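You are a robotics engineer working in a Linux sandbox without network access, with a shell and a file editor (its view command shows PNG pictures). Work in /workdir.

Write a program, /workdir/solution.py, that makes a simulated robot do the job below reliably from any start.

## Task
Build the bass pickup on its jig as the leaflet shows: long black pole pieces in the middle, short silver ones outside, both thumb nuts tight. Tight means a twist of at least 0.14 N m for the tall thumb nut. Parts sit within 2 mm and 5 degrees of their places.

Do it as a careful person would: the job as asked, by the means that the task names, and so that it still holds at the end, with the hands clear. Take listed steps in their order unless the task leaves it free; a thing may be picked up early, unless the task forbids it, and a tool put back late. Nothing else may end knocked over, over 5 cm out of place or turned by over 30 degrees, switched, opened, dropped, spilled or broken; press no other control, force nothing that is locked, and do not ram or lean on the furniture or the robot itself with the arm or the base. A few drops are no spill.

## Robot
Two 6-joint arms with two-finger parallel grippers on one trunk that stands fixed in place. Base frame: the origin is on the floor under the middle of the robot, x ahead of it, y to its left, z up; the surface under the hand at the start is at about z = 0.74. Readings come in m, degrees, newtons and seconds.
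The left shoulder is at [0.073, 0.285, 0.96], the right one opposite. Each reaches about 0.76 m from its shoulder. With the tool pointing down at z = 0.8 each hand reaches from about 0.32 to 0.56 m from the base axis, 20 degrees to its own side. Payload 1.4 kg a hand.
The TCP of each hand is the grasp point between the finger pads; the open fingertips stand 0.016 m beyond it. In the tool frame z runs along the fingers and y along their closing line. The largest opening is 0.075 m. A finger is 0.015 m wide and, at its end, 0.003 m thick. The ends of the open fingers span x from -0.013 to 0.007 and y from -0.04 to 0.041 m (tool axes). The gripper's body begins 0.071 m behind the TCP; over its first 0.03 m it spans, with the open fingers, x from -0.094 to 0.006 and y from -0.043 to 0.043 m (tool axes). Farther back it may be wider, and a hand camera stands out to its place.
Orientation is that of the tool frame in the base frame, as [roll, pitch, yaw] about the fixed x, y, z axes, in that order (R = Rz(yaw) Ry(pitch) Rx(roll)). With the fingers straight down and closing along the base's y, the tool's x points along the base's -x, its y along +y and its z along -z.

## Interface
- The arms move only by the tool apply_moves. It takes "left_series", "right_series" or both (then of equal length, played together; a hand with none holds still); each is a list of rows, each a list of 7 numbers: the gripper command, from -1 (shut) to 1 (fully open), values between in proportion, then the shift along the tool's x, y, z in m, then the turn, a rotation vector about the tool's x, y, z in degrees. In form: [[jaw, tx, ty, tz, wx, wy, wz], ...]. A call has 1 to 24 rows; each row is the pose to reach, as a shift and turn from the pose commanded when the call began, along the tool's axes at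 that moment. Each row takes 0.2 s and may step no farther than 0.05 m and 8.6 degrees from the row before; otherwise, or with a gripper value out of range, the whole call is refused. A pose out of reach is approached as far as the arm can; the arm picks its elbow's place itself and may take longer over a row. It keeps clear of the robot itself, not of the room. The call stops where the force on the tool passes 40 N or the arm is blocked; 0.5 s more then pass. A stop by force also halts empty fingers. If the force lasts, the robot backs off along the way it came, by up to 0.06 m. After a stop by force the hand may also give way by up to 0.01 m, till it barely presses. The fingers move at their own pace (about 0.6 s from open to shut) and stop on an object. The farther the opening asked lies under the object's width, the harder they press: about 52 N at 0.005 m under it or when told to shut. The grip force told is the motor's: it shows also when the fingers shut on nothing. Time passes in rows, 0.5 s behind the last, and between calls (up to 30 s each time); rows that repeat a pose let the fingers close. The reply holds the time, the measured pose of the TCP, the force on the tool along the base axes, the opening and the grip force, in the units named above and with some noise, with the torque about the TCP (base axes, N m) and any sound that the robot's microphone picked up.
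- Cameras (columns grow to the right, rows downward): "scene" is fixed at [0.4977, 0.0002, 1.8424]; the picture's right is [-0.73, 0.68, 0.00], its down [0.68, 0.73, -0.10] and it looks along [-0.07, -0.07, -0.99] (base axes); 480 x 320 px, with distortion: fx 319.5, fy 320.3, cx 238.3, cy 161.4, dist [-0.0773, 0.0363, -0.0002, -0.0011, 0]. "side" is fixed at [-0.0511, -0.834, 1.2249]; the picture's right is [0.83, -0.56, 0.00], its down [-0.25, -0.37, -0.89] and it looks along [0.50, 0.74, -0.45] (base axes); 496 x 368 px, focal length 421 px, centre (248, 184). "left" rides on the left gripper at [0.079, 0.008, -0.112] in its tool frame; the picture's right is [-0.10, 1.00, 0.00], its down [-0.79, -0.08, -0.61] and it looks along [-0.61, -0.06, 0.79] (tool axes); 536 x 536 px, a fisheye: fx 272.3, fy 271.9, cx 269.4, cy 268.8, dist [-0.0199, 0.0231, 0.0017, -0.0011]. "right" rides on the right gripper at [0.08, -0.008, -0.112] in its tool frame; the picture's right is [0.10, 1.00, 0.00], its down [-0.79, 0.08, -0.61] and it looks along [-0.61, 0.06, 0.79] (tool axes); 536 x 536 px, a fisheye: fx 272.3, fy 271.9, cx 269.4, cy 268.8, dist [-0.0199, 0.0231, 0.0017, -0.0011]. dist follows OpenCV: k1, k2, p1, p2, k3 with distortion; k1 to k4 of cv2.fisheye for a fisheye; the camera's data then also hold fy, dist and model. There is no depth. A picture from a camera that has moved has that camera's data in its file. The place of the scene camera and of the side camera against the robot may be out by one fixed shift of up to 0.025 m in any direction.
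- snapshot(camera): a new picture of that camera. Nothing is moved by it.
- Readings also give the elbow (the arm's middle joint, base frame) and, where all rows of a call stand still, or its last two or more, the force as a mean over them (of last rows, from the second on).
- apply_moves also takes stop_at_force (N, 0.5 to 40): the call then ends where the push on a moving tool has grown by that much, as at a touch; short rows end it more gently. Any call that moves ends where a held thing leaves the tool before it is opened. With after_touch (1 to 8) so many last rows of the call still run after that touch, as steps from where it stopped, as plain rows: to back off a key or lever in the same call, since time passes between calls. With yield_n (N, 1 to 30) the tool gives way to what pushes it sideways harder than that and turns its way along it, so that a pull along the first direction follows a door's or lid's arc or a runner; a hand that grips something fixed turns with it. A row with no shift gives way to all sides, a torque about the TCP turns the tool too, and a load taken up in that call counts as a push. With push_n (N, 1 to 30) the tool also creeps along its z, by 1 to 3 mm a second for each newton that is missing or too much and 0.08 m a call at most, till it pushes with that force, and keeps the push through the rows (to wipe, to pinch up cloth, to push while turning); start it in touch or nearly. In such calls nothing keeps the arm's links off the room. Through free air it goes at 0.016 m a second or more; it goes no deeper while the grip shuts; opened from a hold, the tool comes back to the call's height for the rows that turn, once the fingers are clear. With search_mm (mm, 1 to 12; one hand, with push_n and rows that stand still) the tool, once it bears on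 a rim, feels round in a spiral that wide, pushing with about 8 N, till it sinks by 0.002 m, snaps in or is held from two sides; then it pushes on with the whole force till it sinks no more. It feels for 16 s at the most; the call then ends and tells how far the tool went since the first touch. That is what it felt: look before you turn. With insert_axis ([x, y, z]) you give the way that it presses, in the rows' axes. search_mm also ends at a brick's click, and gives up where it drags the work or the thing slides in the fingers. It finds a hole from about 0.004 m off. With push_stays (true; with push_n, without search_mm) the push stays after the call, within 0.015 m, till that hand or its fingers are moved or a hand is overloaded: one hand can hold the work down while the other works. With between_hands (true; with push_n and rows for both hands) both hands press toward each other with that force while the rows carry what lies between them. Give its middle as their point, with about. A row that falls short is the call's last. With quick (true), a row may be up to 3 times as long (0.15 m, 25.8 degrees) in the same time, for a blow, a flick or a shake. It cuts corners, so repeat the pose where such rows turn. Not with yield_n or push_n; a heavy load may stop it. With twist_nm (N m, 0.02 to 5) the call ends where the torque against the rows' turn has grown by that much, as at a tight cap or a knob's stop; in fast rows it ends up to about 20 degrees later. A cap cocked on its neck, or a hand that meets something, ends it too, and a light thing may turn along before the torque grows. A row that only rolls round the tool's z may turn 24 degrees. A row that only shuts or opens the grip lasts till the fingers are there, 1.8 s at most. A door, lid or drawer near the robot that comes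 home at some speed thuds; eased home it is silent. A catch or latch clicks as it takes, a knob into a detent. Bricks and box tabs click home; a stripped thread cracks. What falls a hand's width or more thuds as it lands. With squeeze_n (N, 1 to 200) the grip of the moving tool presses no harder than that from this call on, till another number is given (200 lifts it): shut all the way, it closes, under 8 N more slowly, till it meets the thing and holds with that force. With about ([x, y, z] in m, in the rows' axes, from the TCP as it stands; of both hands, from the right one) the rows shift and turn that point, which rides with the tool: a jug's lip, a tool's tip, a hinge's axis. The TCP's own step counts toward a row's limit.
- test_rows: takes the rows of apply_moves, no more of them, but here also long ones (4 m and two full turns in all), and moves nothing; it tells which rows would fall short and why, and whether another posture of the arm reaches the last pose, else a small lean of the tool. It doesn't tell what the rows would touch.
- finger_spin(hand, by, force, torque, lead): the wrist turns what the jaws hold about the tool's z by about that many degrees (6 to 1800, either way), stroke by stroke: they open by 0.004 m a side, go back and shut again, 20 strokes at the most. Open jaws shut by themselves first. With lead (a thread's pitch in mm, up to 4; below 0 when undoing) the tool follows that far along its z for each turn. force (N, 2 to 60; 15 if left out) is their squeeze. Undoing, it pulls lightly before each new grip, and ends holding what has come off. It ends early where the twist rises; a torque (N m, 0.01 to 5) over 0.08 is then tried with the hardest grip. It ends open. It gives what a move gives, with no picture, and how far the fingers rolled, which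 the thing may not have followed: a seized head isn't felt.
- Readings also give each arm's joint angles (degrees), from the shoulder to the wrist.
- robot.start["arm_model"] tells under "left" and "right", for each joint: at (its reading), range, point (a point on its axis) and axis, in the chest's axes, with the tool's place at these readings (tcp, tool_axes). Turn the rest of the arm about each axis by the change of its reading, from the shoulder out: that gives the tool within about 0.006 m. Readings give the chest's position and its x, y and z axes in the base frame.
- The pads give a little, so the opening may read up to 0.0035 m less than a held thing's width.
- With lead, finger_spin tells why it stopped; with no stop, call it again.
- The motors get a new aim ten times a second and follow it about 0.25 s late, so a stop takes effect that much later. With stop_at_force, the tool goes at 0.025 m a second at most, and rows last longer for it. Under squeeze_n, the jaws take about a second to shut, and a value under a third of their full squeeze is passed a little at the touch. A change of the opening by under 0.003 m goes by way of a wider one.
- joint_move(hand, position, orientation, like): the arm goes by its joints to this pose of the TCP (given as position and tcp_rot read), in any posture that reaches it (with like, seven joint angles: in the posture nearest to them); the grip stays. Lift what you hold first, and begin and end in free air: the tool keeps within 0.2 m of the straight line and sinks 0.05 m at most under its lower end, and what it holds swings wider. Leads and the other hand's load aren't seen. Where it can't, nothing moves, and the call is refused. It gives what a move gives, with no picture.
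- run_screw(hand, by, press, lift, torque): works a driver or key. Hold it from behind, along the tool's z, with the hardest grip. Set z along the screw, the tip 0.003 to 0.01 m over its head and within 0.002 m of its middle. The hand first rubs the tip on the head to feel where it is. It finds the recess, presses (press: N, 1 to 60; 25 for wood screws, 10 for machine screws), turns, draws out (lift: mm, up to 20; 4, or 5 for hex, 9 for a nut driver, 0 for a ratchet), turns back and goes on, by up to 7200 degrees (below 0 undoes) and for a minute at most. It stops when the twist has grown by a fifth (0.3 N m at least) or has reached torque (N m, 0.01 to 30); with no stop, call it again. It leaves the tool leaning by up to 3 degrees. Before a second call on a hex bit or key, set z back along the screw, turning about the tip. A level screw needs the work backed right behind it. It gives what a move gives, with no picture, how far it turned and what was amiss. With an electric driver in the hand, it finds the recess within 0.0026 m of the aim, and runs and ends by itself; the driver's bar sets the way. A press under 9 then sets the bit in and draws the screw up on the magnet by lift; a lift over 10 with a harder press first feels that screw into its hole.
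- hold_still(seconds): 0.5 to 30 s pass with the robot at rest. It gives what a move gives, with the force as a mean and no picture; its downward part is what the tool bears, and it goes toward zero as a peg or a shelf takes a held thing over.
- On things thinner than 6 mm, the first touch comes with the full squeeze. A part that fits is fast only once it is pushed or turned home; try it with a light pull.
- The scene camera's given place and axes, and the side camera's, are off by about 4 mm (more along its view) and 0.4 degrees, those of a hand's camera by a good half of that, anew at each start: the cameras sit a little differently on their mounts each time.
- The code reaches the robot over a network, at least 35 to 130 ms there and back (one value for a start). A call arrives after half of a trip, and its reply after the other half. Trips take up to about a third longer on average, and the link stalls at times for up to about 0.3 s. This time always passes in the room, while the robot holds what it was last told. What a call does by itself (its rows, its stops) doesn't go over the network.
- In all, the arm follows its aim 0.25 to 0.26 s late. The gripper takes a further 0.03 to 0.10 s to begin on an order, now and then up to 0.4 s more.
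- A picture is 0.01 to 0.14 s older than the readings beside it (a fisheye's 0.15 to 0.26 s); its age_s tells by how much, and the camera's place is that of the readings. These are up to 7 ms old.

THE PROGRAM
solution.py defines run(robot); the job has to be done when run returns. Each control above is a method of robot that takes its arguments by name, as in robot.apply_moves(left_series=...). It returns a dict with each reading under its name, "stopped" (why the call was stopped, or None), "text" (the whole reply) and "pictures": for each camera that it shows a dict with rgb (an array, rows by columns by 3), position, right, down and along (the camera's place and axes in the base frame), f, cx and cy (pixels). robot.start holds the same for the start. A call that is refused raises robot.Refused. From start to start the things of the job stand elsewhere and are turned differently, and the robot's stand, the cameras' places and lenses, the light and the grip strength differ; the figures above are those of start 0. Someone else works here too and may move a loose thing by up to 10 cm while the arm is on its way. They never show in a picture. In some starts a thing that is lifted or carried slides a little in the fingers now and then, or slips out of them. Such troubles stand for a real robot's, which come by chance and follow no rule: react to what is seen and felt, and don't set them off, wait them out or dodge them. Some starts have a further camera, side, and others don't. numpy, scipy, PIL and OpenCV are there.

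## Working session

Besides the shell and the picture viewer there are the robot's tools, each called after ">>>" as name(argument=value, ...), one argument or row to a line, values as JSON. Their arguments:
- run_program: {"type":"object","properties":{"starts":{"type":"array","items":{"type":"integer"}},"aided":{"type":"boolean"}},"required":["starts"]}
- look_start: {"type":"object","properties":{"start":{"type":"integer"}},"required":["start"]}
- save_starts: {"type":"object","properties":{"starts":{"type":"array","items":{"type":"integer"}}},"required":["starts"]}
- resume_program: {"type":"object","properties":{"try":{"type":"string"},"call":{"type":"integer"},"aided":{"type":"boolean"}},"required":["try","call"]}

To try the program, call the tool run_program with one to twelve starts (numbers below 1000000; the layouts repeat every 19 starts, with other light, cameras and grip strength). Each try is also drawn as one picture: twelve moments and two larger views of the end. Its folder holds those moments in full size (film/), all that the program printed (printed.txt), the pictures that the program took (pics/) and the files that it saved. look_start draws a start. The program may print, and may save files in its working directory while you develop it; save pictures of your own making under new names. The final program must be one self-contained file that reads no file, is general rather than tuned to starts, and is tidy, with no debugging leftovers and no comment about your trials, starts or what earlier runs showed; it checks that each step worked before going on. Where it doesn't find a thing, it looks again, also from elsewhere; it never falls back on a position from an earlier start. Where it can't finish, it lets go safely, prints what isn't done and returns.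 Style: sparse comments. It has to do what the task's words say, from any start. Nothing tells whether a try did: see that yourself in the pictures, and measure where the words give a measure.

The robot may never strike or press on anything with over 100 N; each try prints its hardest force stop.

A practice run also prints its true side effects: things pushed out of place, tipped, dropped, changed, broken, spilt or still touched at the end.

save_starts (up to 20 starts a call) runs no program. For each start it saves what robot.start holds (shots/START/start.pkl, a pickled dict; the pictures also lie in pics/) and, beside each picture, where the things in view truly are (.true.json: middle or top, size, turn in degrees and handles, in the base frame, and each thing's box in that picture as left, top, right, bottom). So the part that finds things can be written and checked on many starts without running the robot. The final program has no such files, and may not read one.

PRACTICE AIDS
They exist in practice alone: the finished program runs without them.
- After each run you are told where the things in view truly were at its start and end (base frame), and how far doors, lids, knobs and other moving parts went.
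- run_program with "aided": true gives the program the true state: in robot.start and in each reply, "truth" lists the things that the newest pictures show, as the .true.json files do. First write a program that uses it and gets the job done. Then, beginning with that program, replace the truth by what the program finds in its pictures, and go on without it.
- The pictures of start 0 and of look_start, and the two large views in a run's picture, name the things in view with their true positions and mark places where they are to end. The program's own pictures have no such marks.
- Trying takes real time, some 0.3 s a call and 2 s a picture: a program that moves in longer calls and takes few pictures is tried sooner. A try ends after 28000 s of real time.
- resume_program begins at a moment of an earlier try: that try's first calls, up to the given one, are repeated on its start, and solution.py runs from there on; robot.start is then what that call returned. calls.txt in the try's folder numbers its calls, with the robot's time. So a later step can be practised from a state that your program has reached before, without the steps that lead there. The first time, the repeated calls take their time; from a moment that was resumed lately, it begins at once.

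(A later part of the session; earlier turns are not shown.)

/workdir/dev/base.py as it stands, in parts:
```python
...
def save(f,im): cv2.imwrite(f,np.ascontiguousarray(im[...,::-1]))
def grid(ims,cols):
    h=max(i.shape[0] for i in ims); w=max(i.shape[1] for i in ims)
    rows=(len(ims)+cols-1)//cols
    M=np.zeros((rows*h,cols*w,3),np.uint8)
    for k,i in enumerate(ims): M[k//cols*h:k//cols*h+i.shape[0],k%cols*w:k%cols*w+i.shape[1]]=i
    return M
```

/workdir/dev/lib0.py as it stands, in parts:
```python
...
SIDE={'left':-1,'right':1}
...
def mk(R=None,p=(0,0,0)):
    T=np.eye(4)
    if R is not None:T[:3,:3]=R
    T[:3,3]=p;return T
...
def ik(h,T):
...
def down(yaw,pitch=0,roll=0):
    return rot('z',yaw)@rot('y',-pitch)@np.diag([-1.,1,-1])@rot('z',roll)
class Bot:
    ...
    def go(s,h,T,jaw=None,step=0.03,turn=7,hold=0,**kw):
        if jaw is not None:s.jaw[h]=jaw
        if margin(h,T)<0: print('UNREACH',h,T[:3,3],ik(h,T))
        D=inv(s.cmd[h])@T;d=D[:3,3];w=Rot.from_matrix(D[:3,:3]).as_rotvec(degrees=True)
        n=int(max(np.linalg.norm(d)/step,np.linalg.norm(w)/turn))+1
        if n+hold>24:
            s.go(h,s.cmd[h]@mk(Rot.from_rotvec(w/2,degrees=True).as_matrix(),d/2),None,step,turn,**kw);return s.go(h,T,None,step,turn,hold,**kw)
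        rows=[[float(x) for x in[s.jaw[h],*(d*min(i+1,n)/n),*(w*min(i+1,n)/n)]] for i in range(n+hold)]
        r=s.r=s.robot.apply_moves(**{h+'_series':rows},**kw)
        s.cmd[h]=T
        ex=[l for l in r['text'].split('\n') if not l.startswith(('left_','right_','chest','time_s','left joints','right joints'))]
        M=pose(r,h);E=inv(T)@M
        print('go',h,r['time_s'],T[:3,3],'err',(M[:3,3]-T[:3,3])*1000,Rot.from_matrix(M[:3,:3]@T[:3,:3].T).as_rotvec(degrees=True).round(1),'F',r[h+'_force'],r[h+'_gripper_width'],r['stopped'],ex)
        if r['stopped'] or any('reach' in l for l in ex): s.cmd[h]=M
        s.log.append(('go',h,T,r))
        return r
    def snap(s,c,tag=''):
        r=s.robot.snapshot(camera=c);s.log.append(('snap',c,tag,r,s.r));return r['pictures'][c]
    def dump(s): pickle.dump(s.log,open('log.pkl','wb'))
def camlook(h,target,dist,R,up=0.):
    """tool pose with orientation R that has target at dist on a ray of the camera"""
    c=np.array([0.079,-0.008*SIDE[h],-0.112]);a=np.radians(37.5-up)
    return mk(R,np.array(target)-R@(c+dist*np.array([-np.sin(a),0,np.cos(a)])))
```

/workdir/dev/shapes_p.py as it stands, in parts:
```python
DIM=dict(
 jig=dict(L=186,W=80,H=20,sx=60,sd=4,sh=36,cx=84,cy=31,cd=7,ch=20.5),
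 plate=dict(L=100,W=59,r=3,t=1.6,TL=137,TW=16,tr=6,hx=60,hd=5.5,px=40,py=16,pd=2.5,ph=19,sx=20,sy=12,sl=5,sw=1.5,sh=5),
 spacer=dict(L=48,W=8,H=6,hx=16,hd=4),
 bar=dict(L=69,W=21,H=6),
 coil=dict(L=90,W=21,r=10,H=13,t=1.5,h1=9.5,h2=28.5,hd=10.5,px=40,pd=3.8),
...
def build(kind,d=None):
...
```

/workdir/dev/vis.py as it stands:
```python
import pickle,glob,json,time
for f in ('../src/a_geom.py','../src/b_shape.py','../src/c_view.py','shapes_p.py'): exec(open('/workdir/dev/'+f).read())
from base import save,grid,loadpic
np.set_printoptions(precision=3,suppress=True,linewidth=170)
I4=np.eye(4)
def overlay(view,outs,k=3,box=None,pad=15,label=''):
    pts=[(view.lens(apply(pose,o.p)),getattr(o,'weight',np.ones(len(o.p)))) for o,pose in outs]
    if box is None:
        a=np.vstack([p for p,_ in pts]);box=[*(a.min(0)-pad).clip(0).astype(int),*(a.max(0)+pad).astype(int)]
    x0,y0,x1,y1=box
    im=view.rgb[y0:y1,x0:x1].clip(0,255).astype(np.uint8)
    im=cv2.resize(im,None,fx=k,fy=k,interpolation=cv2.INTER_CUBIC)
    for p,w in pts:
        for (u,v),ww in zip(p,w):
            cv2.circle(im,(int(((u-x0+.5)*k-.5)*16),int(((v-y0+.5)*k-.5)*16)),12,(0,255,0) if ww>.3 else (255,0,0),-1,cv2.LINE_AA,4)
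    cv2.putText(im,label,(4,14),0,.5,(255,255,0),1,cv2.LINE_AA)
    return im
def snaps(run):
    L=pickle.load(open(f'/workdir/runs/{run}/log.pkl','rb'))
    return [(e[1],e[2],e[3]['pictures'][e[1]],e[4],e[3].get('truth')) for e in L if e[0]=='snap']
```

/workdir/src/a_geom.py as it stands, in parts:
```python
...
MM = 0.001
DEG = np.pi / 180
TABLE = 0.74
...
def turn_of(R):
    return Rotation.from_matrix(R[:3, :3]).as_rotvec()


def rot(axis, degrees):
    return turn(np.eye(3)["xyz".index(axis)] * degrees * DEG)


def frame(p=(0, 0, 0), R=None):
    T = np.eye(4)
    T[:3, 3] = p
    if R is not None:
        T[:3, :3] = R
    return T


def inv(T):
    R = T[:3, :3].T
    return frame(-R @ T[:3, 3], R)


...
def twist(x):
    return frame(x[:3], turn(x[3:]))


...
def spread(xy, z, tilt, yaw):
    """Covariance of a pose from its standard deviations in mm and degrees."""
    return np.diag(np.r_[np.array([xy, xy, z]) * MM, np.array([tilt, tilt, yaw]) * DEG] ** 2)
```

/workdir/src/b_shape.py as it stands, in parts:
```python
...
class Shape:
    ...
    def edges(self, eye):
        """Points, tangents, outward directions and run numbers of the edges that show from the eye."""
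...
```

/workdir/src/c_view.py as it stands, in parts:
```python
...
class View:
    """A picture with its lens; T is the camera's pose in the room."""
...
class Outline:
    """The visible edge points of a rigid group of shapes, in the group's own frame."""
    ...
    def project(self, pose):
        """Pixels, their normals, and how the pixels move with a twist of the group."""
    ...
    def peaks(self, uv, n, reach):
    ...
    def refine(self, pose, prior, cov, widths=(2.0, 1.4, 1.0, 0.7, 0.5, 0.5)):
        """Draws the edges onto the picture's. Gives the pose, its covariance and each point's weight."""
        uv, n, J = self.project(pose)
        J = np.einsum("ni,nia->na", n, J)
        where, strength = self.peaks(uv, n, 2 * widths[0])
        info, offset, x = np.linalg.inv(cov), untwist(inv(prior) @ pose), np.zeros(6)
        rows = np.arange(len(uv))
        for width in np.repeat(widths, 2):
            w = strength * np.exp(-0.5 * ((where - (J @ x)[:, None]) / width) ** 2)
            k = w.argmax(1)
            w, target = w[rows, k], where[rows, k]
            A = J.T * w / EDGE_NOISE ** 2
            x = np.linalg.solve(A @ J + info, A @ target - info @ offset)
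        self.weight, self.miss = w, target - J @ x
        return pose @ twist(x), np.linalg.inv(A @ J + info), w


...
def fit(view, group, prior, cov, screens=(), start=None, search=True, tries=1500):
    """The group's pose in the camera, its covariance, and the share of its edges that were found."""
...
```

View /workdir/v/a.png

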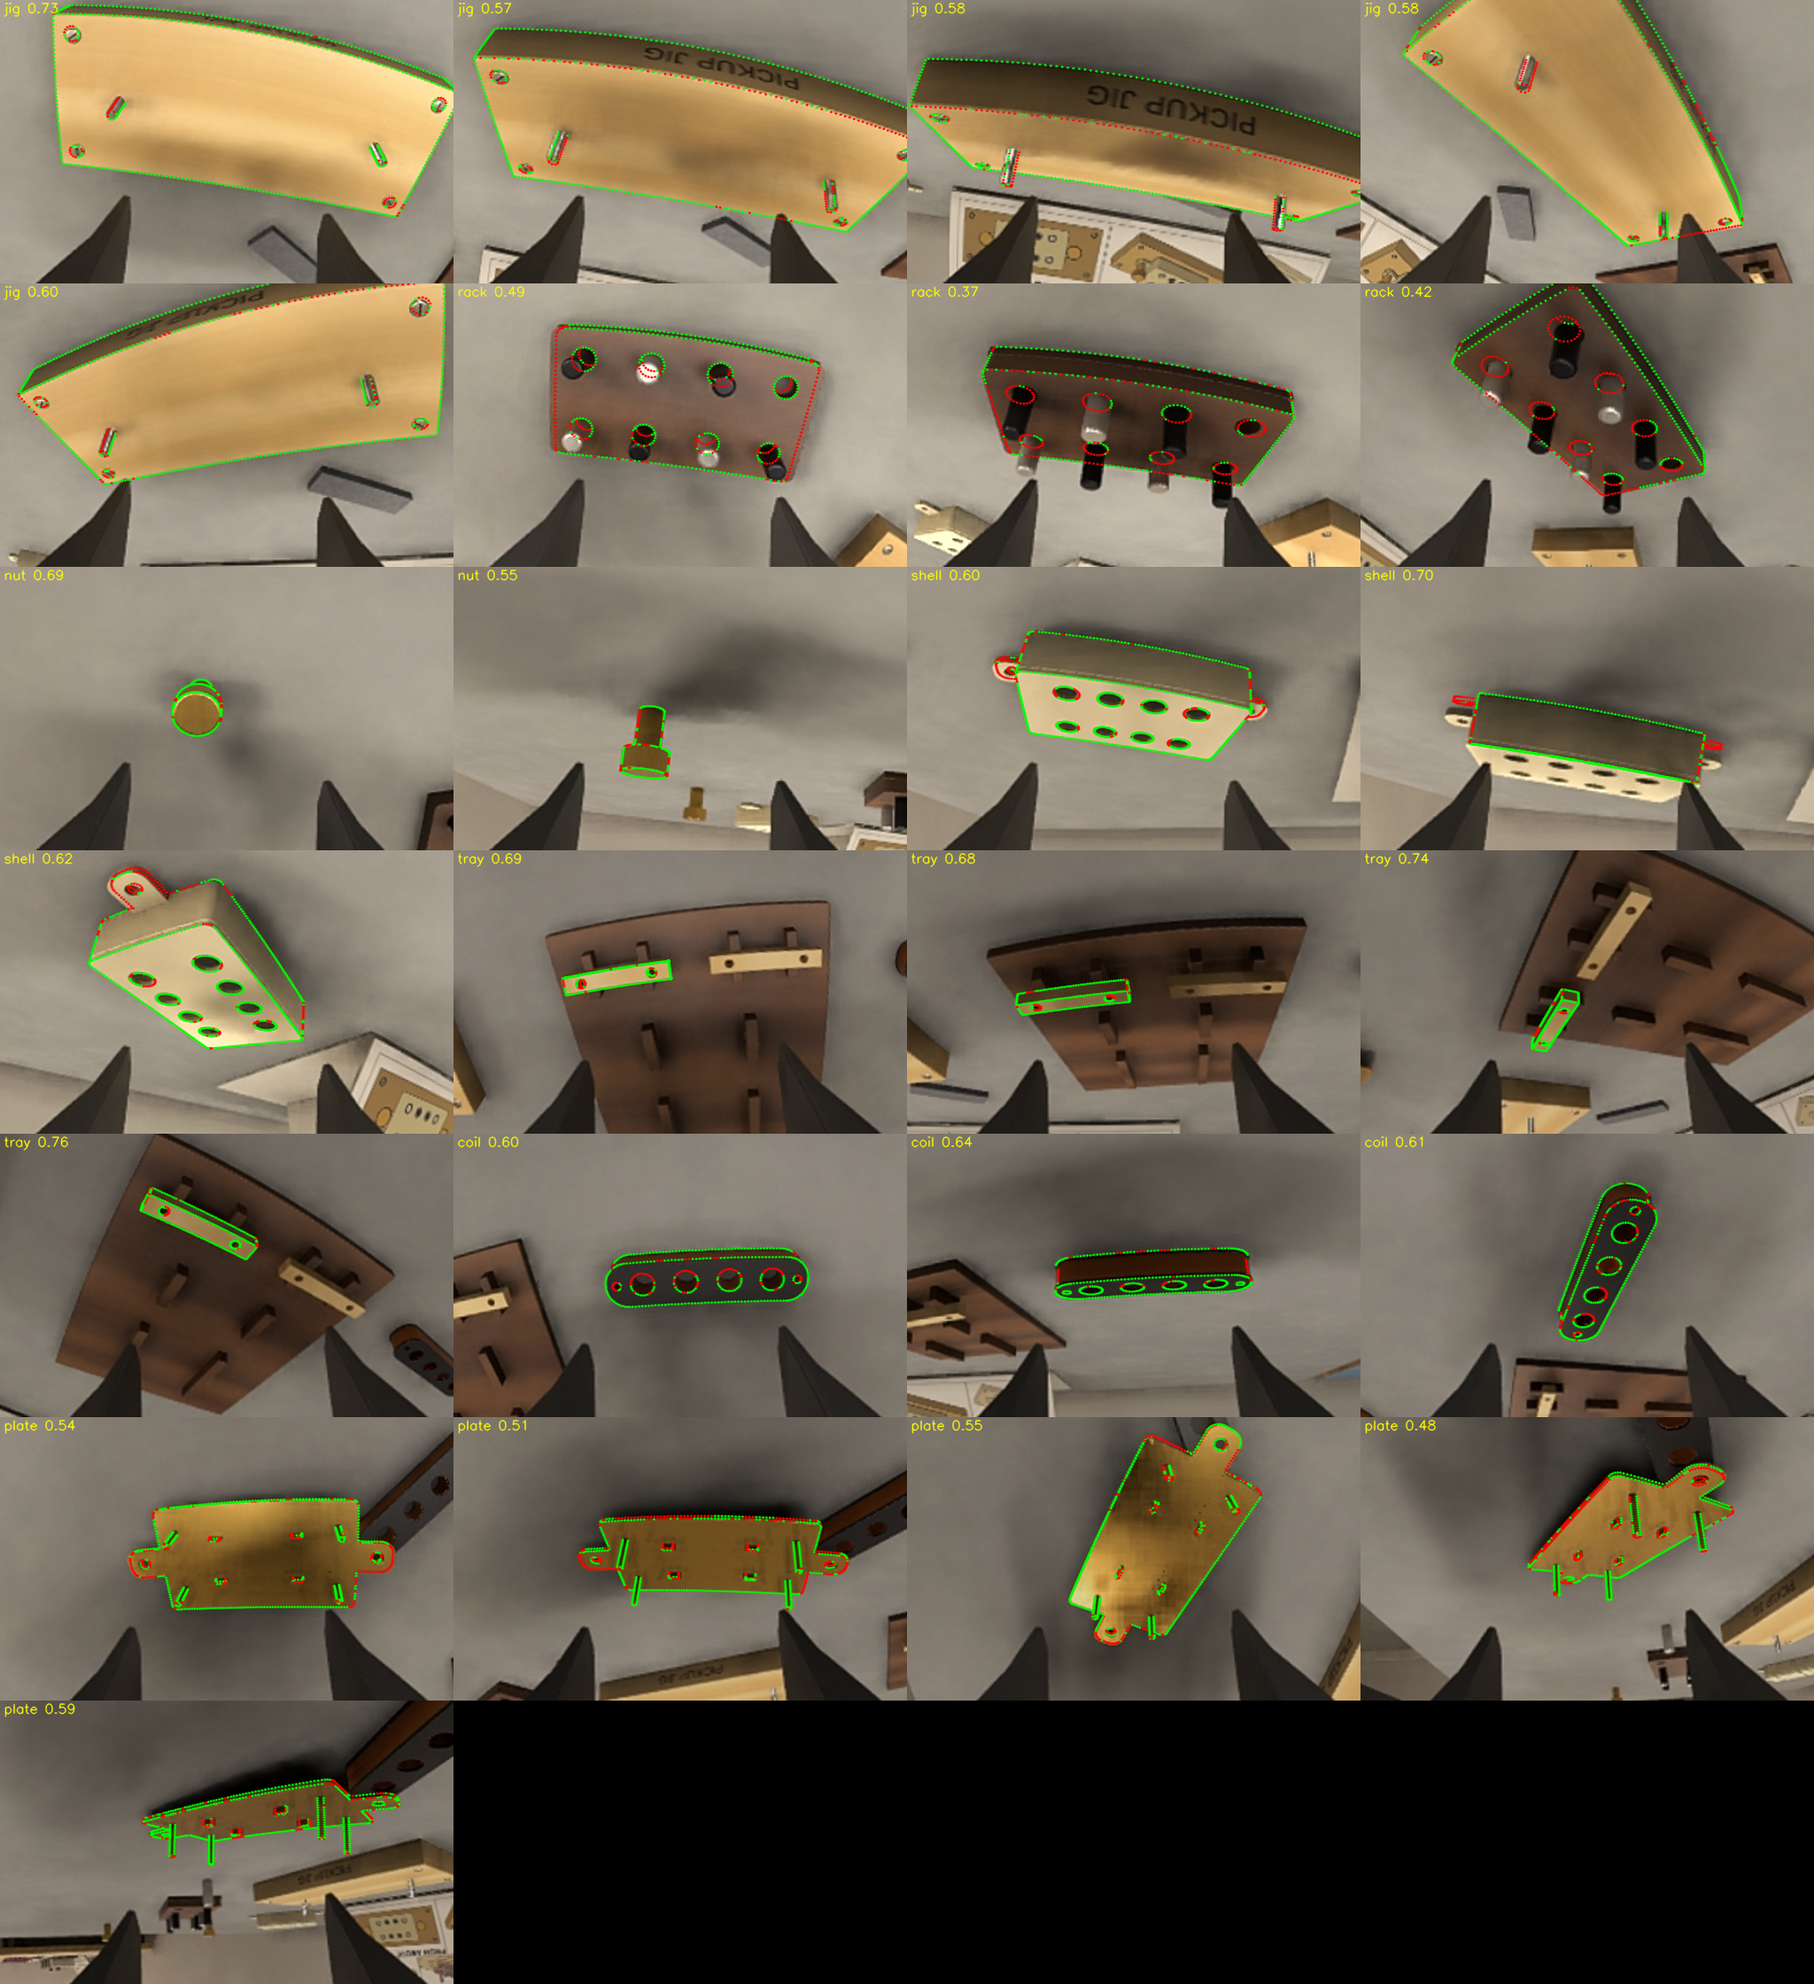

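```bash
cd /workdir/dev; cat > cal.py <<'E'
from vis import *
from scipy.spatial import cKDTree
def calib(kind,views,free,iters=6,widths=(2,1.4,1,.7,.5,.4),extra=None,bld=None):
    """views: list of [view,pose,screens]"""
    bld=bld or (lambda d:build(kind,d))
    d=DIM[kind]
    for it in range(iters):
        sh=bld(d);pert=[bld({**d,k:d[k]+0.01}) for k in free]
        data=[]
        for V in views:
            v,pose,scr=V
            o=Outline(v,[(sh,I4)],pose,scr);uv,n,J=o.project(pose)
            D=[]
            for s2 in pert:
                p2=s2.edges(inv(pose)[:3,3])[0];dist,idx=cKDTree(p2).query(o.p)
                dp=(p2[idx]-o.p)*(dist<5e-5)[:,None]/0.01
                D.append(np.einsum('ni,nij,nj->n',n,J[:,:,:3],dp))
            wd=widths[min(it,len(widths)-1)]
            data.append((np.einsum('ni,nia->na',n,J),np.array(D).T,*o.peaks(uv,n,max(2*wd,2)),o))
        x=np.zeros(len(free));xs=[np.zeros(6) for _ in views]
        for k in range(5):
            H=np.eye(len(free))*.5;g=np.zeros(len(free));keep=[];ws=[];rs=[]
            for (J,D,where,st,o),xi in zip(data,xs):
                pred=J@xi+D@x;w=st*np.exp(-.5*((where-pred[:,None])/wd)**2);kk=w.argmax(1);r=np.arange(len(w));w=w[r,kk];t=where[r,kk];o.weight=w;o.miss=t-pred
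                A=np.linalg.inv((J.T*w)@J+np.linalg.inv(spread(5,5,3,3)));B=(J.T*w)@D;b=(J.T*w)@t
                H+=(D.T*w)@D-B.T@A@B;g+=(D.T*w)@t-B.T@A@b;keep.append((A,B,b));ws.append(w);rs.append(t-pred)
            x=np.linalg.solve(H,g);xs=[A@(b-B@x) for A,B,b in keep]
        for V,xi in zip(views,xs):V[1]=V[1]@twist(xi)
        for k,dx in zip(free,x):d[k]+=dx
    w=np.concatenate(ws);r=np.concatenate(rs)
    print(kind,len(views),'q',w.mean().round(3),'rms',np.sqrt((w*r*r).sum()/w.sum()).round(3),' '.join(f'{k}={d[k]:.2f}({s:.2f})' for k,s in zip(free,.3*np.sqrt(np.diag(np.linalg.inv(H))))))
    return [x[-1] for x in data]
E
cat > o6.py <<'E'
from cal import *
J={'007_start4':(0.436,-0.053),'007_start10':(0.506,0.02),'007_start6':(0.457,0.128),'005_start0':(0.505,-0.07)}
views=[];meta=[]
sh=build('jig')
for run,xy in J.items():
    for h,tag,pic,r,tr in snaps(run):
        if tag!='jig':continue
        v=View(pic);T=frame((*xy,TABLE),rot('z',90))
        pose,cov,q,o=fit(v,[(sh,I4)],inv(v.T)@T,spread(10,7,3,3),tries=5000);v.slopes={}
        if q<.45:
            pose,cov,q,o=fit(v,[(sh,I4)],inv(v.T)@T,spread(14,9,3,3),tries=15000);v.slopes={}
        if q>.45:views.append([v,pose,()]);meta.append((run,h,r,pic))
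        else:print('bad',run,h,q)
calib('jig',views,['W','H','sx','sd','sh','cx','cy','cd','ch'])
pickle.dump([(run,h,{k:x for k,x in r.items() if k not in('pictures','truth')},V[0].T,V[1]) for (run,h,r,pic),V in zip(meta,views)],open('jigposes.pkl','wb'))
E
python3 o6.py
```

```text
jig 89 q 0.721 rms 0.205 W=80.57(0.01) H=18.41(0.01) sx=60.68(0.01) sd=4.83(0.01) sh=33.27(0.02) cx=82.82(0.01) cy=30.04(0.01) cd=6.82(0.01) ch=19.45(0.01)
```

```bash
cd /workdir/dev; cat > o7.py <<'E'
from vis import *
import lib0
from scipy.optimize import least_squares
D=pickle.load(open('jigposes.pkl','rb'))
R0=lib0.R0
def fk(h,q):
    s=SIDE[h]
    T=frame((.06,-.3*s,.96),rot('z',s*q[0]))@frame((.02,0,0),rot('y',q[1]))@frame((0,0,.264),rot('y',q[2]-90))@frame((.245,0,.06),rot('y',q[3]))@frame((.074,0,0),rot('z',-s*(q[4]-90))@rot('x',s*q[5]))
    return T@frame((.1663,0,-.044),R0)
for run in('007_start4','007_start10','007_start6'):
    rows=[d for d in D if d[0]==run]
    for h in SIDE:
        X=[]
        for _,hh,r,Tc,P in rows:
            if hh!=h:continue
            M=lib0.pose(r,h);q=lib0.ik(h,M)
            if q is None: q=np.array(r[h+'_joint angles'])[[0,1,3,4,5,6]]
            X.append((q,M,inv(M)@Tc,P))
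        J0=X[0][1]@X[0][2]@X[0][3];J0=frame((*J0[:2,3],TABLE),rot('z',90))
        def res(x,mode):
            out=[];Jw=frame(J0[:3,3]+[x[0],x[1],0],rot('z',90+x[2]))
            for q,M,C,P in X:
                P=P.copy();P[:3,3]*=1+x[3]*.01
                if mode=='joint':Tt=fk(h,q+x[4:10])@twist(np.r_[x[10:13]*MM,x[13:16]*DEG])
                else: Tt=M@twist(np.r_[x[10:13]*MM,x[13:16]*DEG])
                E=Jw@inv(P)@inv(C)
                out.append(np.r_[(E[:3,3]-Tt[:3,3])/MM,turn_of(E@inv(Tt))/DEG*3])
            return np.r_[np.concatenate(out),x[4:10]/5,x[10:13]/5,x[13:16]/3,x[2]]
        for mode in('tool','joint'):
            s=least_squares(res,np.zeros(16),args=(mode,),x_scale=np.r_[.001,.001,np.ones(14)]);R=s.fun[:-13].reshape(-1,6)/[1,1,1,3,3,3]
            print(run,h,mode,'jig',(J0[:2,3]+s.x[:2]).round(4),s.x[2].round(2),'scale',s.x[3].round(2),'q',s.x[4:10].round(1),'tool',s.x[10:].round(1),'rms',R.std(0).round(2))
E
python3 o7.py
```

```text
007_start4 left tool jig [ 0.451  -0.0356] -0.79 scale -0.57 q [-0. -0. -0. -0.  0.  0.] tool [-3.3  1.2  3.4  0.6  0.5  3.4] rms [2.24 1.21 2.69 0.79 1.42 0.29]
007_start4 left joint jig [ 0.4555 -0.0258] -0.07 scale -0.55 q [-1.8 -0.7  1.  -0.1 -1.9 -3.1] tool [-3.1 -0.5  4.2 -0.4  0.5  1.2] rms [2.32 1.11 2.13 0.28 1.28 0.19]
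007_start4 right tool jig [ 0.4491 -0.025 ] 1.71 scale -0.81 q [ 0. -0. -0. -0. -0.  0.] tool [ 2.7 -2.8 -0.5 -1.3  1.6 -1.6] rms [2.73 1.65 3.14 1.08 1.76 0.18]
007_start4 right joint jig [ 0.4449 -0.0379] 0.04 scale -1.23 q [-1.  -0.   0.6  1.7  0.  -1.1] tool [ 1.7 -1.2 -3.2 -0.7  0.  -0.1] rms [2.69 1.09 2.74 0.26 1.68 0.13]
007_start10 left tool jig [0.4991 0.0112] -0.66 scale -3.4 q [ 0. -0.  0. -0.  0. -0.] tool [-0.4  0.4  6.3  1.5  2.3 -1.9] rms [2.8  1.3  2.32 1.79 1.44 0.2 ]
007_start10 left joint jig [0.4878 0.0162] -0.01 scale -5.12 q [-0.2  1.  -0.   2.2 -1.1  1.5] tool [-4.4  0.8  1.5  0.   0.1 -0.7] rms [2.16 1.32 1.2  0.17 1.53 0.11]
007_start10 right tool jig [0.501  0.0179] 0.4 scale -0.32 q [ 0.  0.  0.  0. -0. -0.] tool [ 0.5  2.2 -1.2 -0.4 -0.9  0.2] rms [0.58 0.88 1.04 0.53 0.92 0.2 ]
007_start10 right joint jig [0.505 0.026] -0.01 scale 0.02 q [ 0.2 -0.   0.1 -2.  -0.8  1. ] tool [ 0.8  1.6 -0.5  0.3  0.5 -0.1] rms [0.53 0.83 0.62 0.11 0.19 0.13]
007_start6 left tool jig [0.449  0.1189] 0.84 scale -1.01 q [ 0. -0. -0.  0. -0. -0.] tool [-2.   2.1  2.5 -0.9  1.  -0.8] rms [1.22 0.87 0.6  0.27 0.61 0.2 ]
007_start6 left joint jig [0.4467 0.1219] 0.01 scale -0.7 q [ 0.2 -0.1  0.4  0.3  1.1 -0.3] tool [-2.   2.   0.5 -0.1  0.3 -0.4] rms [0.74 0.84 0.42 0.14 0.26 0.16]
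007_start6 right tool jig [0.4527 0.1136] 0.5 scale -2.8 q [-0. -0.  0. -0.  0.  0.] tool [ 2.7  2.  -0.2 -1.2 -1.7  1.1] rms [1.14 1.8  2.52 0.96 1.39 0.42]
007_start6 right joint jig [0.4621 0.1186] 0.02 scale -1.09 q [-0.6 -1.2  1.4 -3.2 -0.8  1. ] tool [ 5.9  1.1  2.7 -0.5  0.5  0. ] rms [0.95 1.63 2.81 0.39 0.4  0.21]
```

```bash
cd /workdir/dev; cat >> o7.py <<'E'
print()
for run,xy,h in(('007_start4',(.450,-.032),'left'),('007_start4',(.450,-.032),'right'),('007_start10',(.504,.024),'left')):
    prev=None
    for _,hh,r,Tc,P in [d for d in D if d[0]==run and d[1]==h]:
        M=lib0.pose(r,h);q=lib0.ik(h,M);P=P.copy();P[:3,3]*=.993
        E=frame((*xy,TABLE),rot('z',90))@inv(P)@inv(inv(M)@Tc)
        s=least_squares(lambda x:turn_of(fk(h,q+np.r_[0,0,0,x])@inv(E)),np.zeros(3))
        print(h,q.round(0),'dq',(q-prev).round(0) if prev is not None else'','|',s.x.round(1),((E[:3,3]-fk(h,q+np.r_[0,0,0,s.x])[:3,3])/MM).round(1),((E[:3,3]-M[:3,3])/MM).round(1));prev=q
    print()
E
python3 o7.py | tail -n +13 | tr -s ' '
```

```text
left [ 52. 61. 38. 74. 117. 79.] dq | [ 1.5 -1.2 -2.3] [10. 1.5 -2.7] [ 2.6 5.8 -4. ]
left [ 54. 52. 58. 64. 119. 64.] dq [ 1. -9. 20. -9. 2. -15.] | [ 1.4 -1.4 -2.3] [10.6 1.4 -3. ] [ 3.6 5.6 -3.9]
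left [ 52. 29. 102. 19. 105. 36.] dq [ -1. -23. 44. -45. -14. -28.] | [ 1.4 -0.9 -2.4] [ 7.1 -3.1 -0.4] [ 2.2 1.5 -3. ]
left [46. 35. 91. 26. 90. 15.] dq [ -6. 7. -11. 8. -15. -22.] | [ 0.9 -1. -2.5] [ 7. -0.8 -0.9] [ 3.4 1.4 -2. ]
left [ 49. 21. 119. 3. 97. -0.] dq [ 3. -15. 28. -24. 8. -15.] | [ 1. -1.3 -2.5] [7.6 0.9 0.5] [ 3.6 2.4 -1.6]
left [ 40. 36. 90. 32. 74. -28.] dq [ -9. 15. -29. 29. -23. -27.] | [ 0.3 -1.1 -2.5] [ 3.2 -0.3 -1.5] [ 1.8 -1.3 -1.4]
left [ 42. 54. 51. 68. 84. -47.] dq [ 2. 18. -39. 36. 10. -19.] | [-0. -1.1 -2.1] [ 2.5 1.3 -2.7] [ 2. -1.3 -2.9]
left [ 51. 58. 49. 67. 87. -58.] dq [ 9. 4. -2. -1. 3. -11.] | [ 0.6 -1.8 -2.2] [ 5.9 0.5 -3.1] [ 1.7 -1.4 -3.9]
left [ 32. 54. 49. 68. 64. -66.] dq [-19. -4. 0. 1. -23. -8.] | [-4.2 1.4 -2.7] [-27.5 4.4 5.5] [-8.2 -2.1 7.1]
left [ 40. 40. 88. 22. 77. -34.] dq [ 8. -14. 39. -46. 13. 32.] | [ 0.3 -1. -2.5] [ 3.4 1.8 -2.6] [ 2.4 0.9 -2.6]
left [ 45. 36. 92. 21. 84. -13.] dq [ 5. -4. 4. -1. 7. 21.] | [ 0.7 -1.2 -2.4] [ 7.3 0.5 -2.1] [ 4.4 1.2 -3. ]
left [41. 50. 58. 64. 87. 1.] dq [ -4. 14. -34. 43. 2. 13.] | [ 0.4 -1.4 -2.6] [ 6.1 -0.5 -1.9] [ 3.3 -0.8 -1.7]
left [41. 48. 63. 49. 90. 19.] dq [ -0. -2. 5. -15. 3. 18.] | [ 1. -1.1 -2.6] [ 7.9 -0.8 -2.7] [ 3.5 1.4 -3.3]
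left [43. 55. 51. 62. 91. 42.] dq [ 2. 6. -11. 13. 1. 23.] | [ 0.9 -0.9 -2.3] [ 9.9 1.6 -2.9] [ 5.3 4.2 -3. ]

right [ 48. 38. 82. 53. 118. 76.] dq | [ 2. -0.4 -0.3] [ 5.2 -2.8 -0.6] [-1.5 -8.5 -1.3]
right [ 32. 23. 102. 36. 96. 40.] dq [-16. -15. 20. -18. -21. -36.] | [ 1.9 0.2 -0.2] [ 2.7 -1.6 0.1] [-3.7 -6.6 -1.4]
right [33. 33. 92. 38. 96. 23.] dq [ 1. 10. -10. 3. -1. -17.] | [ 1.9 0.1 -0.1] [ 4.5 -4.5 0.1] [-2.2 -9.2 -0.7]
right [ 35. 19. 115. 24. 95. 5.] dq [ 2. -14. 23. -15. -1. -18.] | [ 2. 0. -0.1] [ 5. -5.2 0.2] [ -1.9 -10.2 -1.3]
right [ 36. 29. 105. 15. 90. -11.] dq [ 2. 10. -10. -9. -4. -16.] | [ 2. 0.1 -0.2] [ 4.9 -6.6 -0.5] [ -1.4 -11.6 -3.3]
right [ 34. 35. 86. 47. 80. -35.] dq [ -3. 6. -19. 32. -10. -24.] | [ 7.4 -3.5 0.3] [42.7 -1.3 9.6] [ 10.4 -10.1 10.5]
right [ 20. 28. 107. 28. 57. -63.] dq [-14. -7. 20. -20. -23. -28.] | [ 1.8 0.4 -0.6] [ 4.5 -5.1 0.1] [-1.4 -8.5 -1.8]
right [ 39. 50. 55. 78. 85. -70.] dq [ 20. 22. -52. 51. 28. -7.] | [ 1.4 0.3 -0.1] [ 5.9 -4.3 -0. ] [ 1.9 -8.5 0.8]
right [ 17. 47. 66. 72. 59. -86.] dq [-23. -4. 11. -7. -27. -16.] | [ 1.6 -0. -0.3] [ 7.5 -4.9 -1.1] [ 1.5 -6.7 -0.4]
right [ 31. 33. 91. 46. 77. -48.] dq [ 15. -14. 25. -26. 19. 39.] | [ 2.6 -0.1 -0.2] [10.4 -5.5 1.4] [ 0.8 -11.1 1.1]
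right [ 30. 15. 119. 15. 84. -27.] dq [ -2. -18. 27. -31. 7. 21.] | [ 2.1 -0.1 -0.5] [ 4.4 -4.1 0.4] [-2.8 -8.2 -2.6]
right [ 33. 26. 103. 30. 85. -7.] dq [ 3. 11. -16. 14. 1. 20.] | [ 2.1 0.1 -0.2] [ 5.5 -5.7 0.7] [ -1.5 -10.7 -0.9]
right [29. 37. 81. 49. 83. 8.] dq [ -4. 11. -22. 19. -2. 15.] | [ 1.9 0.2 -0.4] [ 3.5 -2.1 0.8] [-3.2 -6.9 0.4]
right [ 46. 34. 93. 30. 121. 42.] dq [ 17. -3. 13. -19. 38. 33.] | [ 2.2 -0.1 -0.2] [ 4.4 -3.2 -1.4] [-1.7 -9.2 -3.6]

left [ 41. 55. 49. 62. 116. 67.] dq | [ 3. -0.8 2.3] [13.6 8.4 -0.5] [ 3.6 13.2 -2.7]
left [ 42. 47. 66. 54. 117. 51.] dq [ 1. -8. 17. -8. 1. -16.] | [ 3.1 -0.8 2.5] [14.2 8. -0.4] [ 3.7 12.9 -2.2]
left [ 38. 28. 104. 16. 97. 24.] dq [ -3. -19. 37. -38. -20. -27.] | [ 3. -0.9 2.1] [13. 9.2 1.1] [ 1.7 12.9 -3.5]
left [33. 37. 88. 28. 84. 3.] dq [ -5. 9. -16. 12. -13. -21.] | [ 2.8 -0.7 2.2] [13.7 9.5 1.2] [ 2.2 12.7 -1.4]
left [ 33. 22. 118. 3. 88. -13.] dq [ 0. -15. 30. -25. 4. -16.] | [ 2.8 -1. 2.2] [13.6 10.2 1.3] [ 1.9 12.6 -4.2]
left [ 27. 41. 81. 40. 70. -40.] dq [ -6. 19. -37. 37. -18. -27.] | [ 2.2 -0.6 2.2] [13.1 10.3 0. ] [ 2.5 12.4 -1. ]
left [ 31. 59. 40. 74. 83. -58.] dq [ 3. 18. -41. 34. 13. -19.] | [ 2.2 -0.8 2.4] [15.2 11.7 1.5] [ 4.2 14.5 1.4]
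left [ 40. 58. 50. 66. 86. -69.] dq [ 9. -1. 10. -8. 3. -11.] | [ 2.3 -0.8 2.3] [14.5 9.5 -0.6] [ 3.8 14.7 -1.1]
left [ 25. 50. 69. 43. 63. -68.] dq [-15. -9. 19. -23. -23. 1.] | [ 2.5 -0.7 2.2] [14.9 10.3 -0.2] [ 3. 12.9 -2.2]
left [ 30. 41. 82. 33. 67. -45.] dq [ 4. -8. 13. -10. 5. 23.] | [ 3.2 -1. 2.6] [20.1 12.1 1.4] [ 5. 15.8 -1.1]
left [ 30. 57. 45. 73. 83. -30.] dq [ 0. 16. -38. 39. 15. 14.] | [ 5.5 -2.5 2.2] [36.4 9.3 3.5] [10.8 13.6 6.3]
left [ 28. 57. 46. 60. 79. -12.] dq [ -2. 0. 1. -13. -4. 18.] | [ 7.2 -3. 2.6] [43.8 7.4 2. ] [11.4 12.6 2. ]
left [32. 64. 33. 72. 85. 11.] dq [ 4. 7. -13. 12. 6. 24.] | [ 2.7 -0.7 2.4] [15.2 11.5 0.4] [ 3.7 14.3 1. ]
left [ 36. 35. 92. 31. 106. 33.] dq [ 4. -30. 59. -41. 21. 21.] | [ 3. -0.8 2.3] [14.1 9.7 0.7] [ 2.7 13.3 -2.4]
```

```bash
cd /workdir/dev; sed -i "s/print('go',h/dbg('go',h/; s/print('UNREACH'/dbg('UNREACH'/" lib0.py; cat >> lib0.py <<'E'
def dbg(*a):
    with open('dbg.txt','a') as f: print(*a,file=f)
def fk(h,q):
    s=SIDE[h]
    T=mk(rot('z',s*q[0]),(.06,-.3*s,.96))@mk(rot('y',q[1]),(.02,0,0))@mk(rot('y',q[2]-90),(0,0,.264))@mk(rot('y',q[3]),(.245,0,.06))@mk(rot('z',-s*(q[4]-90))@rot('x',s*q[5]),(.074,0,0))
    return T@mk(R0,(.1663,0,-.044))
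def series(b,h,Ts,jaws=None,**kw):
    rows=[]
    for i,T in enumerate(Ts):
        D=inv(b.cmd[h])@T
        rows.append([float(x) for x in[b.jaw[h] if jaws is None else jaws[i],*D[:3,3],*Rot.from_matrix(D[:3,:3]).as_rotvec(degrees=True)]])
    r=b.r=b.robot.apply_moves(**{h+'_series':rows},**kw);b.cmd[h]=Ts[-1]
    b.log.append(('go',h,Ts[-1],r));return r
E
cat > e5.py <<'E'
def run(robot):
    b=Bot(robot)
    b.go('left',mk(down(0),[0.3,0.35,0.95]))
    b.go('right',mk(down(0),[0.38,-0.03,0.9]),jaw=-0.4,hold=3)
    b.snap('right','jaw')
    for yaw,pitch in((-90,45),(-60,45),(-30,45)):
        b.go('left',camlook('left',[0.39,-0.03,0.915],0.2,down(yaw,pitch),22),hold=1);b.snap('left','finger')
    b.go('left',mk(down(0),[0.3,0.35,0.95]))
    h='right'
    for j in(1,.5,0,-.5,-.75,-1):
        b.go(h,mk(down(0),[0.25,-0.35,0.85]),jaw=j,hold=4);b.snap(h,'jaw')
    F=np.array([.5,1.2,1.2,.65,.5,.7])
    rng=np.random.default_rng(0)
    T=mk(down(20,20),[0.5,-0.085,0.82]);b.go(h,T)
    for name,amp in(('a',[1.6,-1.4,1.2,-1,.8,-.6,0]),('b',[1.6,1.6,-1.3,-1.3,1.1,1.1,-.9,-.9,.7,.7,0]),('c',[3,-2.6,2.3,-2,1.7,-1.4,1.1,-.8,0]),('d',[2,2,-1.6,-1.6,1.3,1.3,-1.1,-1.1,.9,.9,-.7,-.7,.5,.5,0])):
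        for k in range(6):
            T1=mk(T[:3,:3],T[:3,3]+rng.uniform(-.008,.008,3));q=ik(h,T1)
            r=series(b,h,[fk(h,q+a*F*[1,1,-1,1,1,1]) for a in amp])
            M=pose(r,h);dbg(name,((M[:3,3]-T1[:3,3])*1e3).round(1),(ik(h,M)-q).round(2))
    b.dump()
E
cat lib0.py e5.py > ../solution.py
```

```text
(no output)
```

>>> run_program(
  starts=[10],
  aided=true,
)

```text
start 10: the program ran to its end; ended at 96 s after 47 calls; force stops 0; side effects: none; picture: runs/008_start10/film.png
truly, at the start (base frame, m): pickup base plate middle [0.368, -0.003, 0.762], turned 148.0 degrees; ferrite bar middle [0.371, 0.289, 0.743], turned -123.0 degrees; maple spacer middle [0.515, 0.285, 0.757], turned 6.0 degrees; pickup coil middle [0.341, -0.009, 0.747], turned -147.0 degrees; maple spacer middle [0.522, 0.22, 0.757], turned 6.0 degrees; pickup coil middle [0.639, 0.048, 0.746], turned 24.0 degrees; short pole piece middle [0.412, -0.144, 0.757], turned -98.0 degrees; long pole piece middle [0.408, -0.173, 0.759], turned -98.0 degrees; long pole piece middle [0.4, -0.233, 0.759], turned -98.0 degrees; short pole piece middle [0.404, -0.203, 0.757], turned -98.0 degrees; short pole piece middle [0.442, -0.178, 0.757], turned -98.0 degrees; long pole piece middle [0.446, -0.148, 0.759], turned -98.0 degrees; long pole piece middle [0.438, -0.208, 0.759], turned -98.0 degrees; short pole piece middle [0.434, -0.237, 0.757], turned -98.0 degrees; pickup shell middle [0.57, -0.156, 0.751], turned -107.0 degrees; tall thumb nut middle [0.431, -0.325, 0.754], turned -138.0 degrees
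truly, at the end (base frame, m): pickup base plate middle [0.368, -0.003, 0.762], turned 148.0 degrees; ferrite bar middle [0.371, 0.289, 0.743], turned -123.0 degrees; maple spacer middle [0.515, 0.285, 0.757], turned 6.0 degrees; pickup coil middle [0.341, -0.009, 0.747], turned -147.0 degrees; maple spacer middle [0.522, 0.22, 0.757], turned 6.0 degrees; pickup coil middle [0.639, 0.048, 0.746], turned 24.0 degrees; short pole piece middle [0.412, -0.144, 0.757], turned -98.0 degrees; long pole piece middle [0.408, -0.173, 0.759], turned -98.0 degrees; long pole piece middle [0.4, -0.233, 0.759], turned -98.0 degrees; short pole piece middle [0.404, -0.203, 0.757], turned -98.0 degrees; short pole piece middle [0.442, -0.178, 0.757], turned -98.0 degrees; long pole piece middle [0.446, -0.148, 0.759], turned -98.0 degrees; long pole piece middle [0.438, -0.208, 0.759], turned -98.0 degrees; short pole piece middle [0.434, -0.237, 0.757], turned -98.0 degrees; pickup shell middle [0.57, -0.156, 0.751], turned -107.0 degrees; tall thumb nut middle [0.431, -0.325, 0.754], turned -138.0 degrees
```

```bash
cd /workdir/dev; grep -v '^go' ../runs/008_start10/dbg.txt; cat > o8.py <<'E'
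from vis import *
S=snaps('008_start10')
ims=[cv2.resize(p['rgb'][90:290,170:370],None,fx=3,fy=3,interpolation=cv2.INTER_CUBIC) for h,t,p,r,_ in S if t=='finger']
ims+=[cv2.resize((255*(p['rgb'][200:400,170:370]/255)**.5).astype(np.uint8),None,fx=3,fy=3,interpolation=cv2.INTER_CUBIC) for h,t,p,r,_ in S if t=='jaw'][2::2]
save('../v/a.png',grid(ims,3))
print([r[h+'_gripper_width'] for h,t,p,r,_ in S])
E
python3 o8.py
```

```text
a [-1.1  0.8 -1.8] [ 0.06  0.16  0.1  -0.08 -0.23 -0.03]
a [-2.2 -0.3 -4.7] [ 0.09  0.45  0.23 -0.07  0.06  0.12]
a [-0.8 -0.4  0.8] [-0.   -0.18  0.11  0.17 -0.01  0.  ]
a [-0.1 -0.2  0.8] [-0.04 -0.19  0.19 -0.11 -0.1  -0.05]
a [-1.6 -0.3 -5. ] [ 0.06  0.48  0.24 -0.21  0.08  0.08]
a [-0.9 -0.3 -3.2] [ 0.03  0.41 -0.04  0.04  0.03 -0.05]
b [-0.2  0.  -0.2] [-0.05 -0.04  0.11 -0.08 -0.11  0.24]
b [-1.6 -1.  -2.5] [-0.04  0.31 -0.06  0.35 -0.02  0.17]
b [-1.3 -0.6 -2. ] [ 0.02  0.27 -0.11  0.34  0.09  0.13]
b [-1.3 -0.1 -1.8] [-0.01  0.12  0.17 -0.   -0.17  0.19]
b [-1.6 -0.7 -3.1] [ 0.02  0.4  -0.09  0.31  0.12  0.23]
b [-0.2 -0.4 -1.1] [-0.06  0.08  0.1  -0.08 -0.03  0.23]
c [-1.  -0.1 -2.3] [ 0.07  0.06  0.44 -0.38  0.08 -0.03]
c [-1.2 -0.9 -2. ] [-0.05  0.09  0.28 -0.08 -0.08 -0.13]
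c [-1.2 -0.6 -1.9] [-0.05  0.1   0.22 -0.03 -0.14 -0.04]
c [-1.1 -0.3 -2.4] [ 0.01  0.18  0.18 -0.07 -0.06 -0.08]
c [-0.6 -0.4 -1.8] [-0.09  0.12  0.18 -0.13 -0.22  0.02]
c [-0.3 -0.4 -2.3] [-0.08  0.34 -0.1   0.04 -0.19 -0.16]
d [-0.7 -0.9 -1.3] [ 0.   -0.01  0.32 -0.19  0.19  0.01]
d [-1.9  0.  -1.8] [ 0.06  0.11  0.18  0.11 -0.05  0.26]
d [-1.2  0.  -0.2] [ 0.06 -0.13  0.26 -0.02  0.01  0.06]
d [-0.3 -0.2 -0.4] [ 0.03  0.05 -0.03  0.09  0.13  0.13]
d [-0.9  0.9 -0.3] [ 0.11  0.02  0.02  0.05 -0.04  0.2 ]
d [-1.2 -1.1 -1.8] [-0.02  0.07  0.26 -0.01  0.13  0.18]
[0.0224, 0.0748, 0.0748, 0.0748, 0.0749, 0.0559, 0.0381, 0.0189, 0.0101, 0.0]
```

View /workdir/v/a.png

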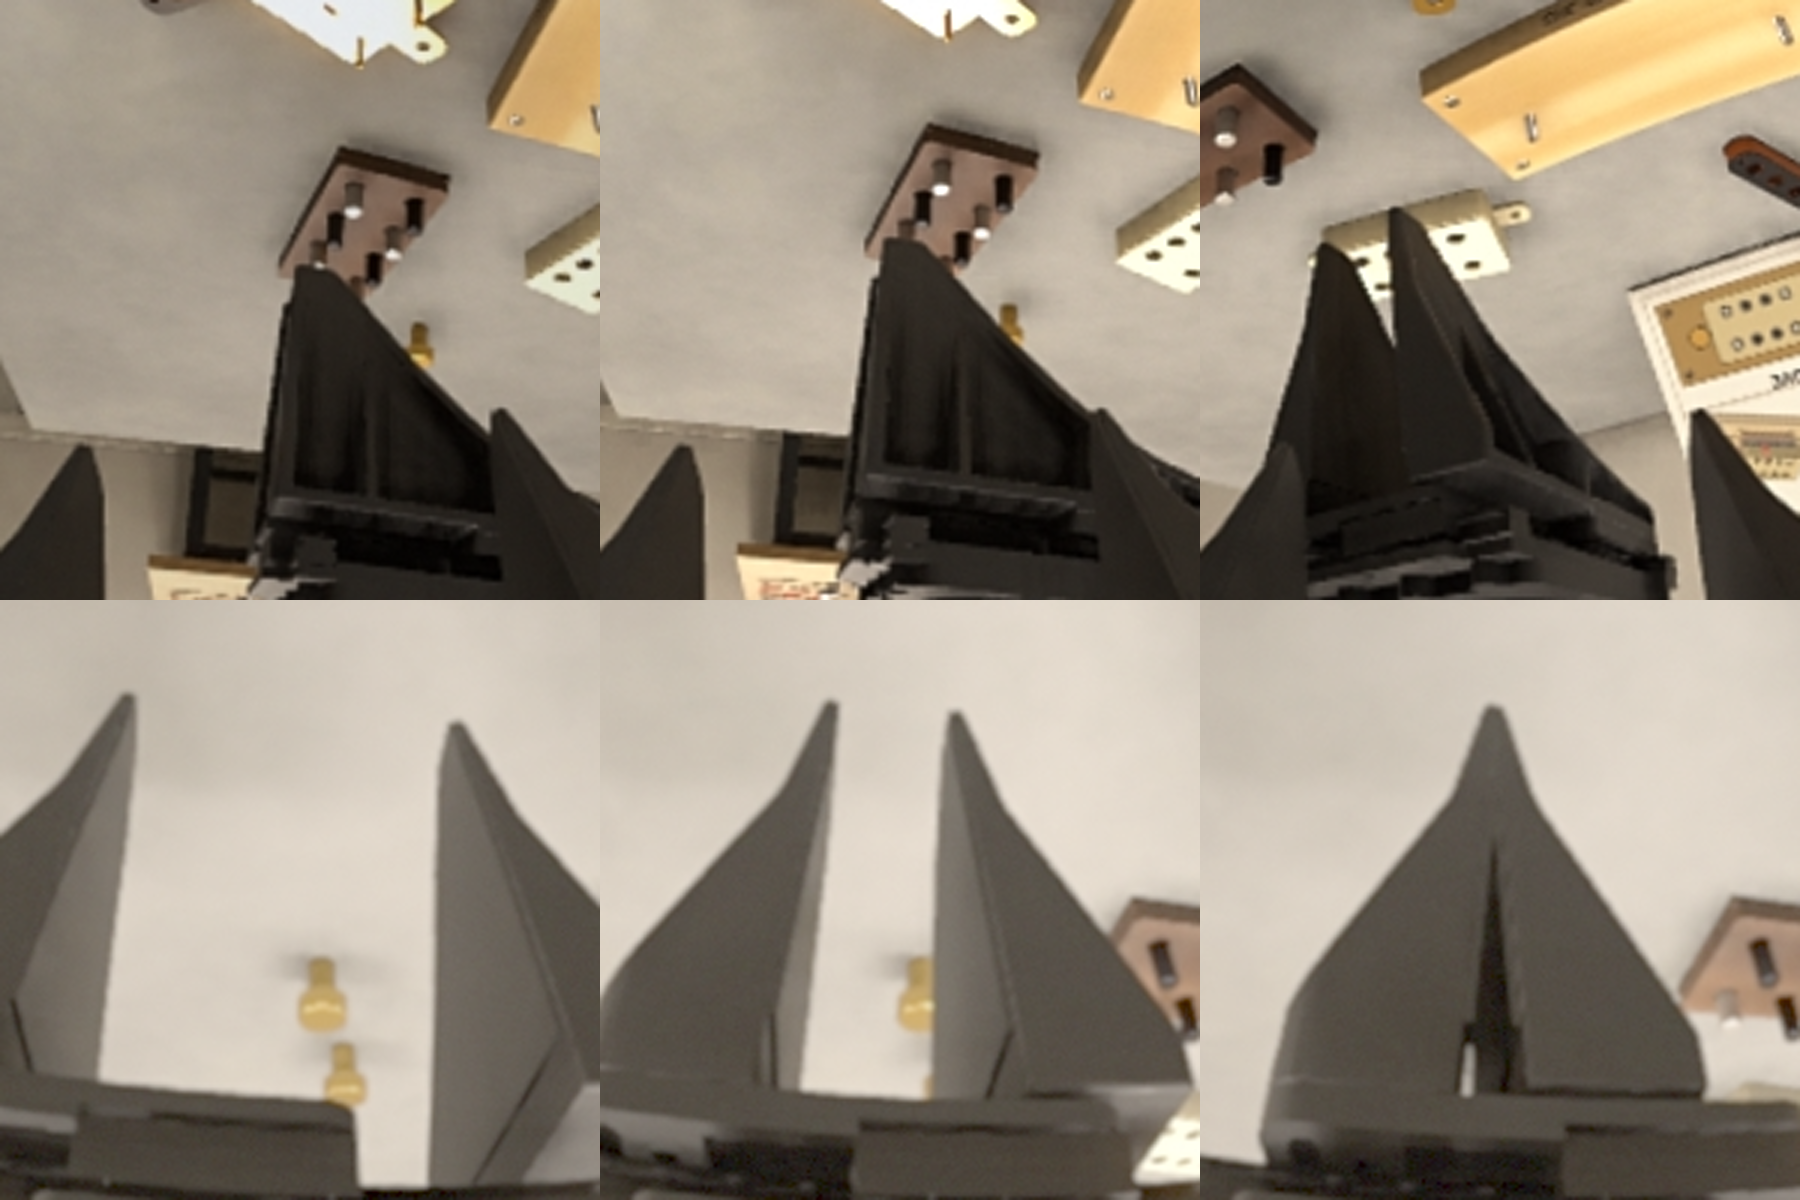

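```bash
cd /workdir/dev; cat > e6.py <<'E'
def run(robot):
    b=Bot(robot);h='right'
    b.go('left',mk(down(0),[0.3,0.35,0.95]))
    F=np.array([.5,1.2,1.2,.65,.5,.7])
    T=mk(down(20,20),[0.47,-0.085,0.84]);b.go(h,T);q0=ik(h,T)
    mode={0.5453:0,0.6951:1,0.6569:2}[round(float(robot.start['pictures']['scene']['position'][0]),4)]
    def settle(): series(b,h,[fk(h,q0+a*F*[1,1,-1,1,1,1]) for a in [3,-2.6,2.3,-2,1.7,-1.4,1.1,-.8,0]])
    for j in range(6):
        settle();b.log.append(('mark',j))
        e=np.eye(6)[j]*F
        if mode==0:
            for a in list(np.arange(0,2.01,.2))+list(np.arange(1.5,-1.01,-.25))+[-1,-1,-1]:
                series(b,h,[fk(h,q0+a*e)])
        elif mode==1:
            for a in [.8,1,1.2,1.4,1.6,1.8,2,2.4,-.8,-1,-1.2,-1.4,-1.6,-1.8,-2,-2.4,1.5,1.5,1.5,-1.5,-1.5,-1.5]:
                qn=q0.copy();qn[j]=ik(h,pose(b.r,h))[j]
                series(b,h,[fk(h,qn+a*e),fk(h,qn)])
        else:
            for a in [.6,-.6,.8,-.8,1,-1,1.2,-1.2,1.4,-1.4,1.7,-1.7,2,-2,3,-3,5,-5]:
                qn=q0.copy();qn[j]=ik(h,pose(b.r,h))[j]
                series(b,h,[fk(h,qn+a*e)]*2)
    b.log=[e for e in b.log if e[0]!='start']
    b.dump()
E
cat lib0.py e6.py > ../solution.py
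```

```text
(no output)
```

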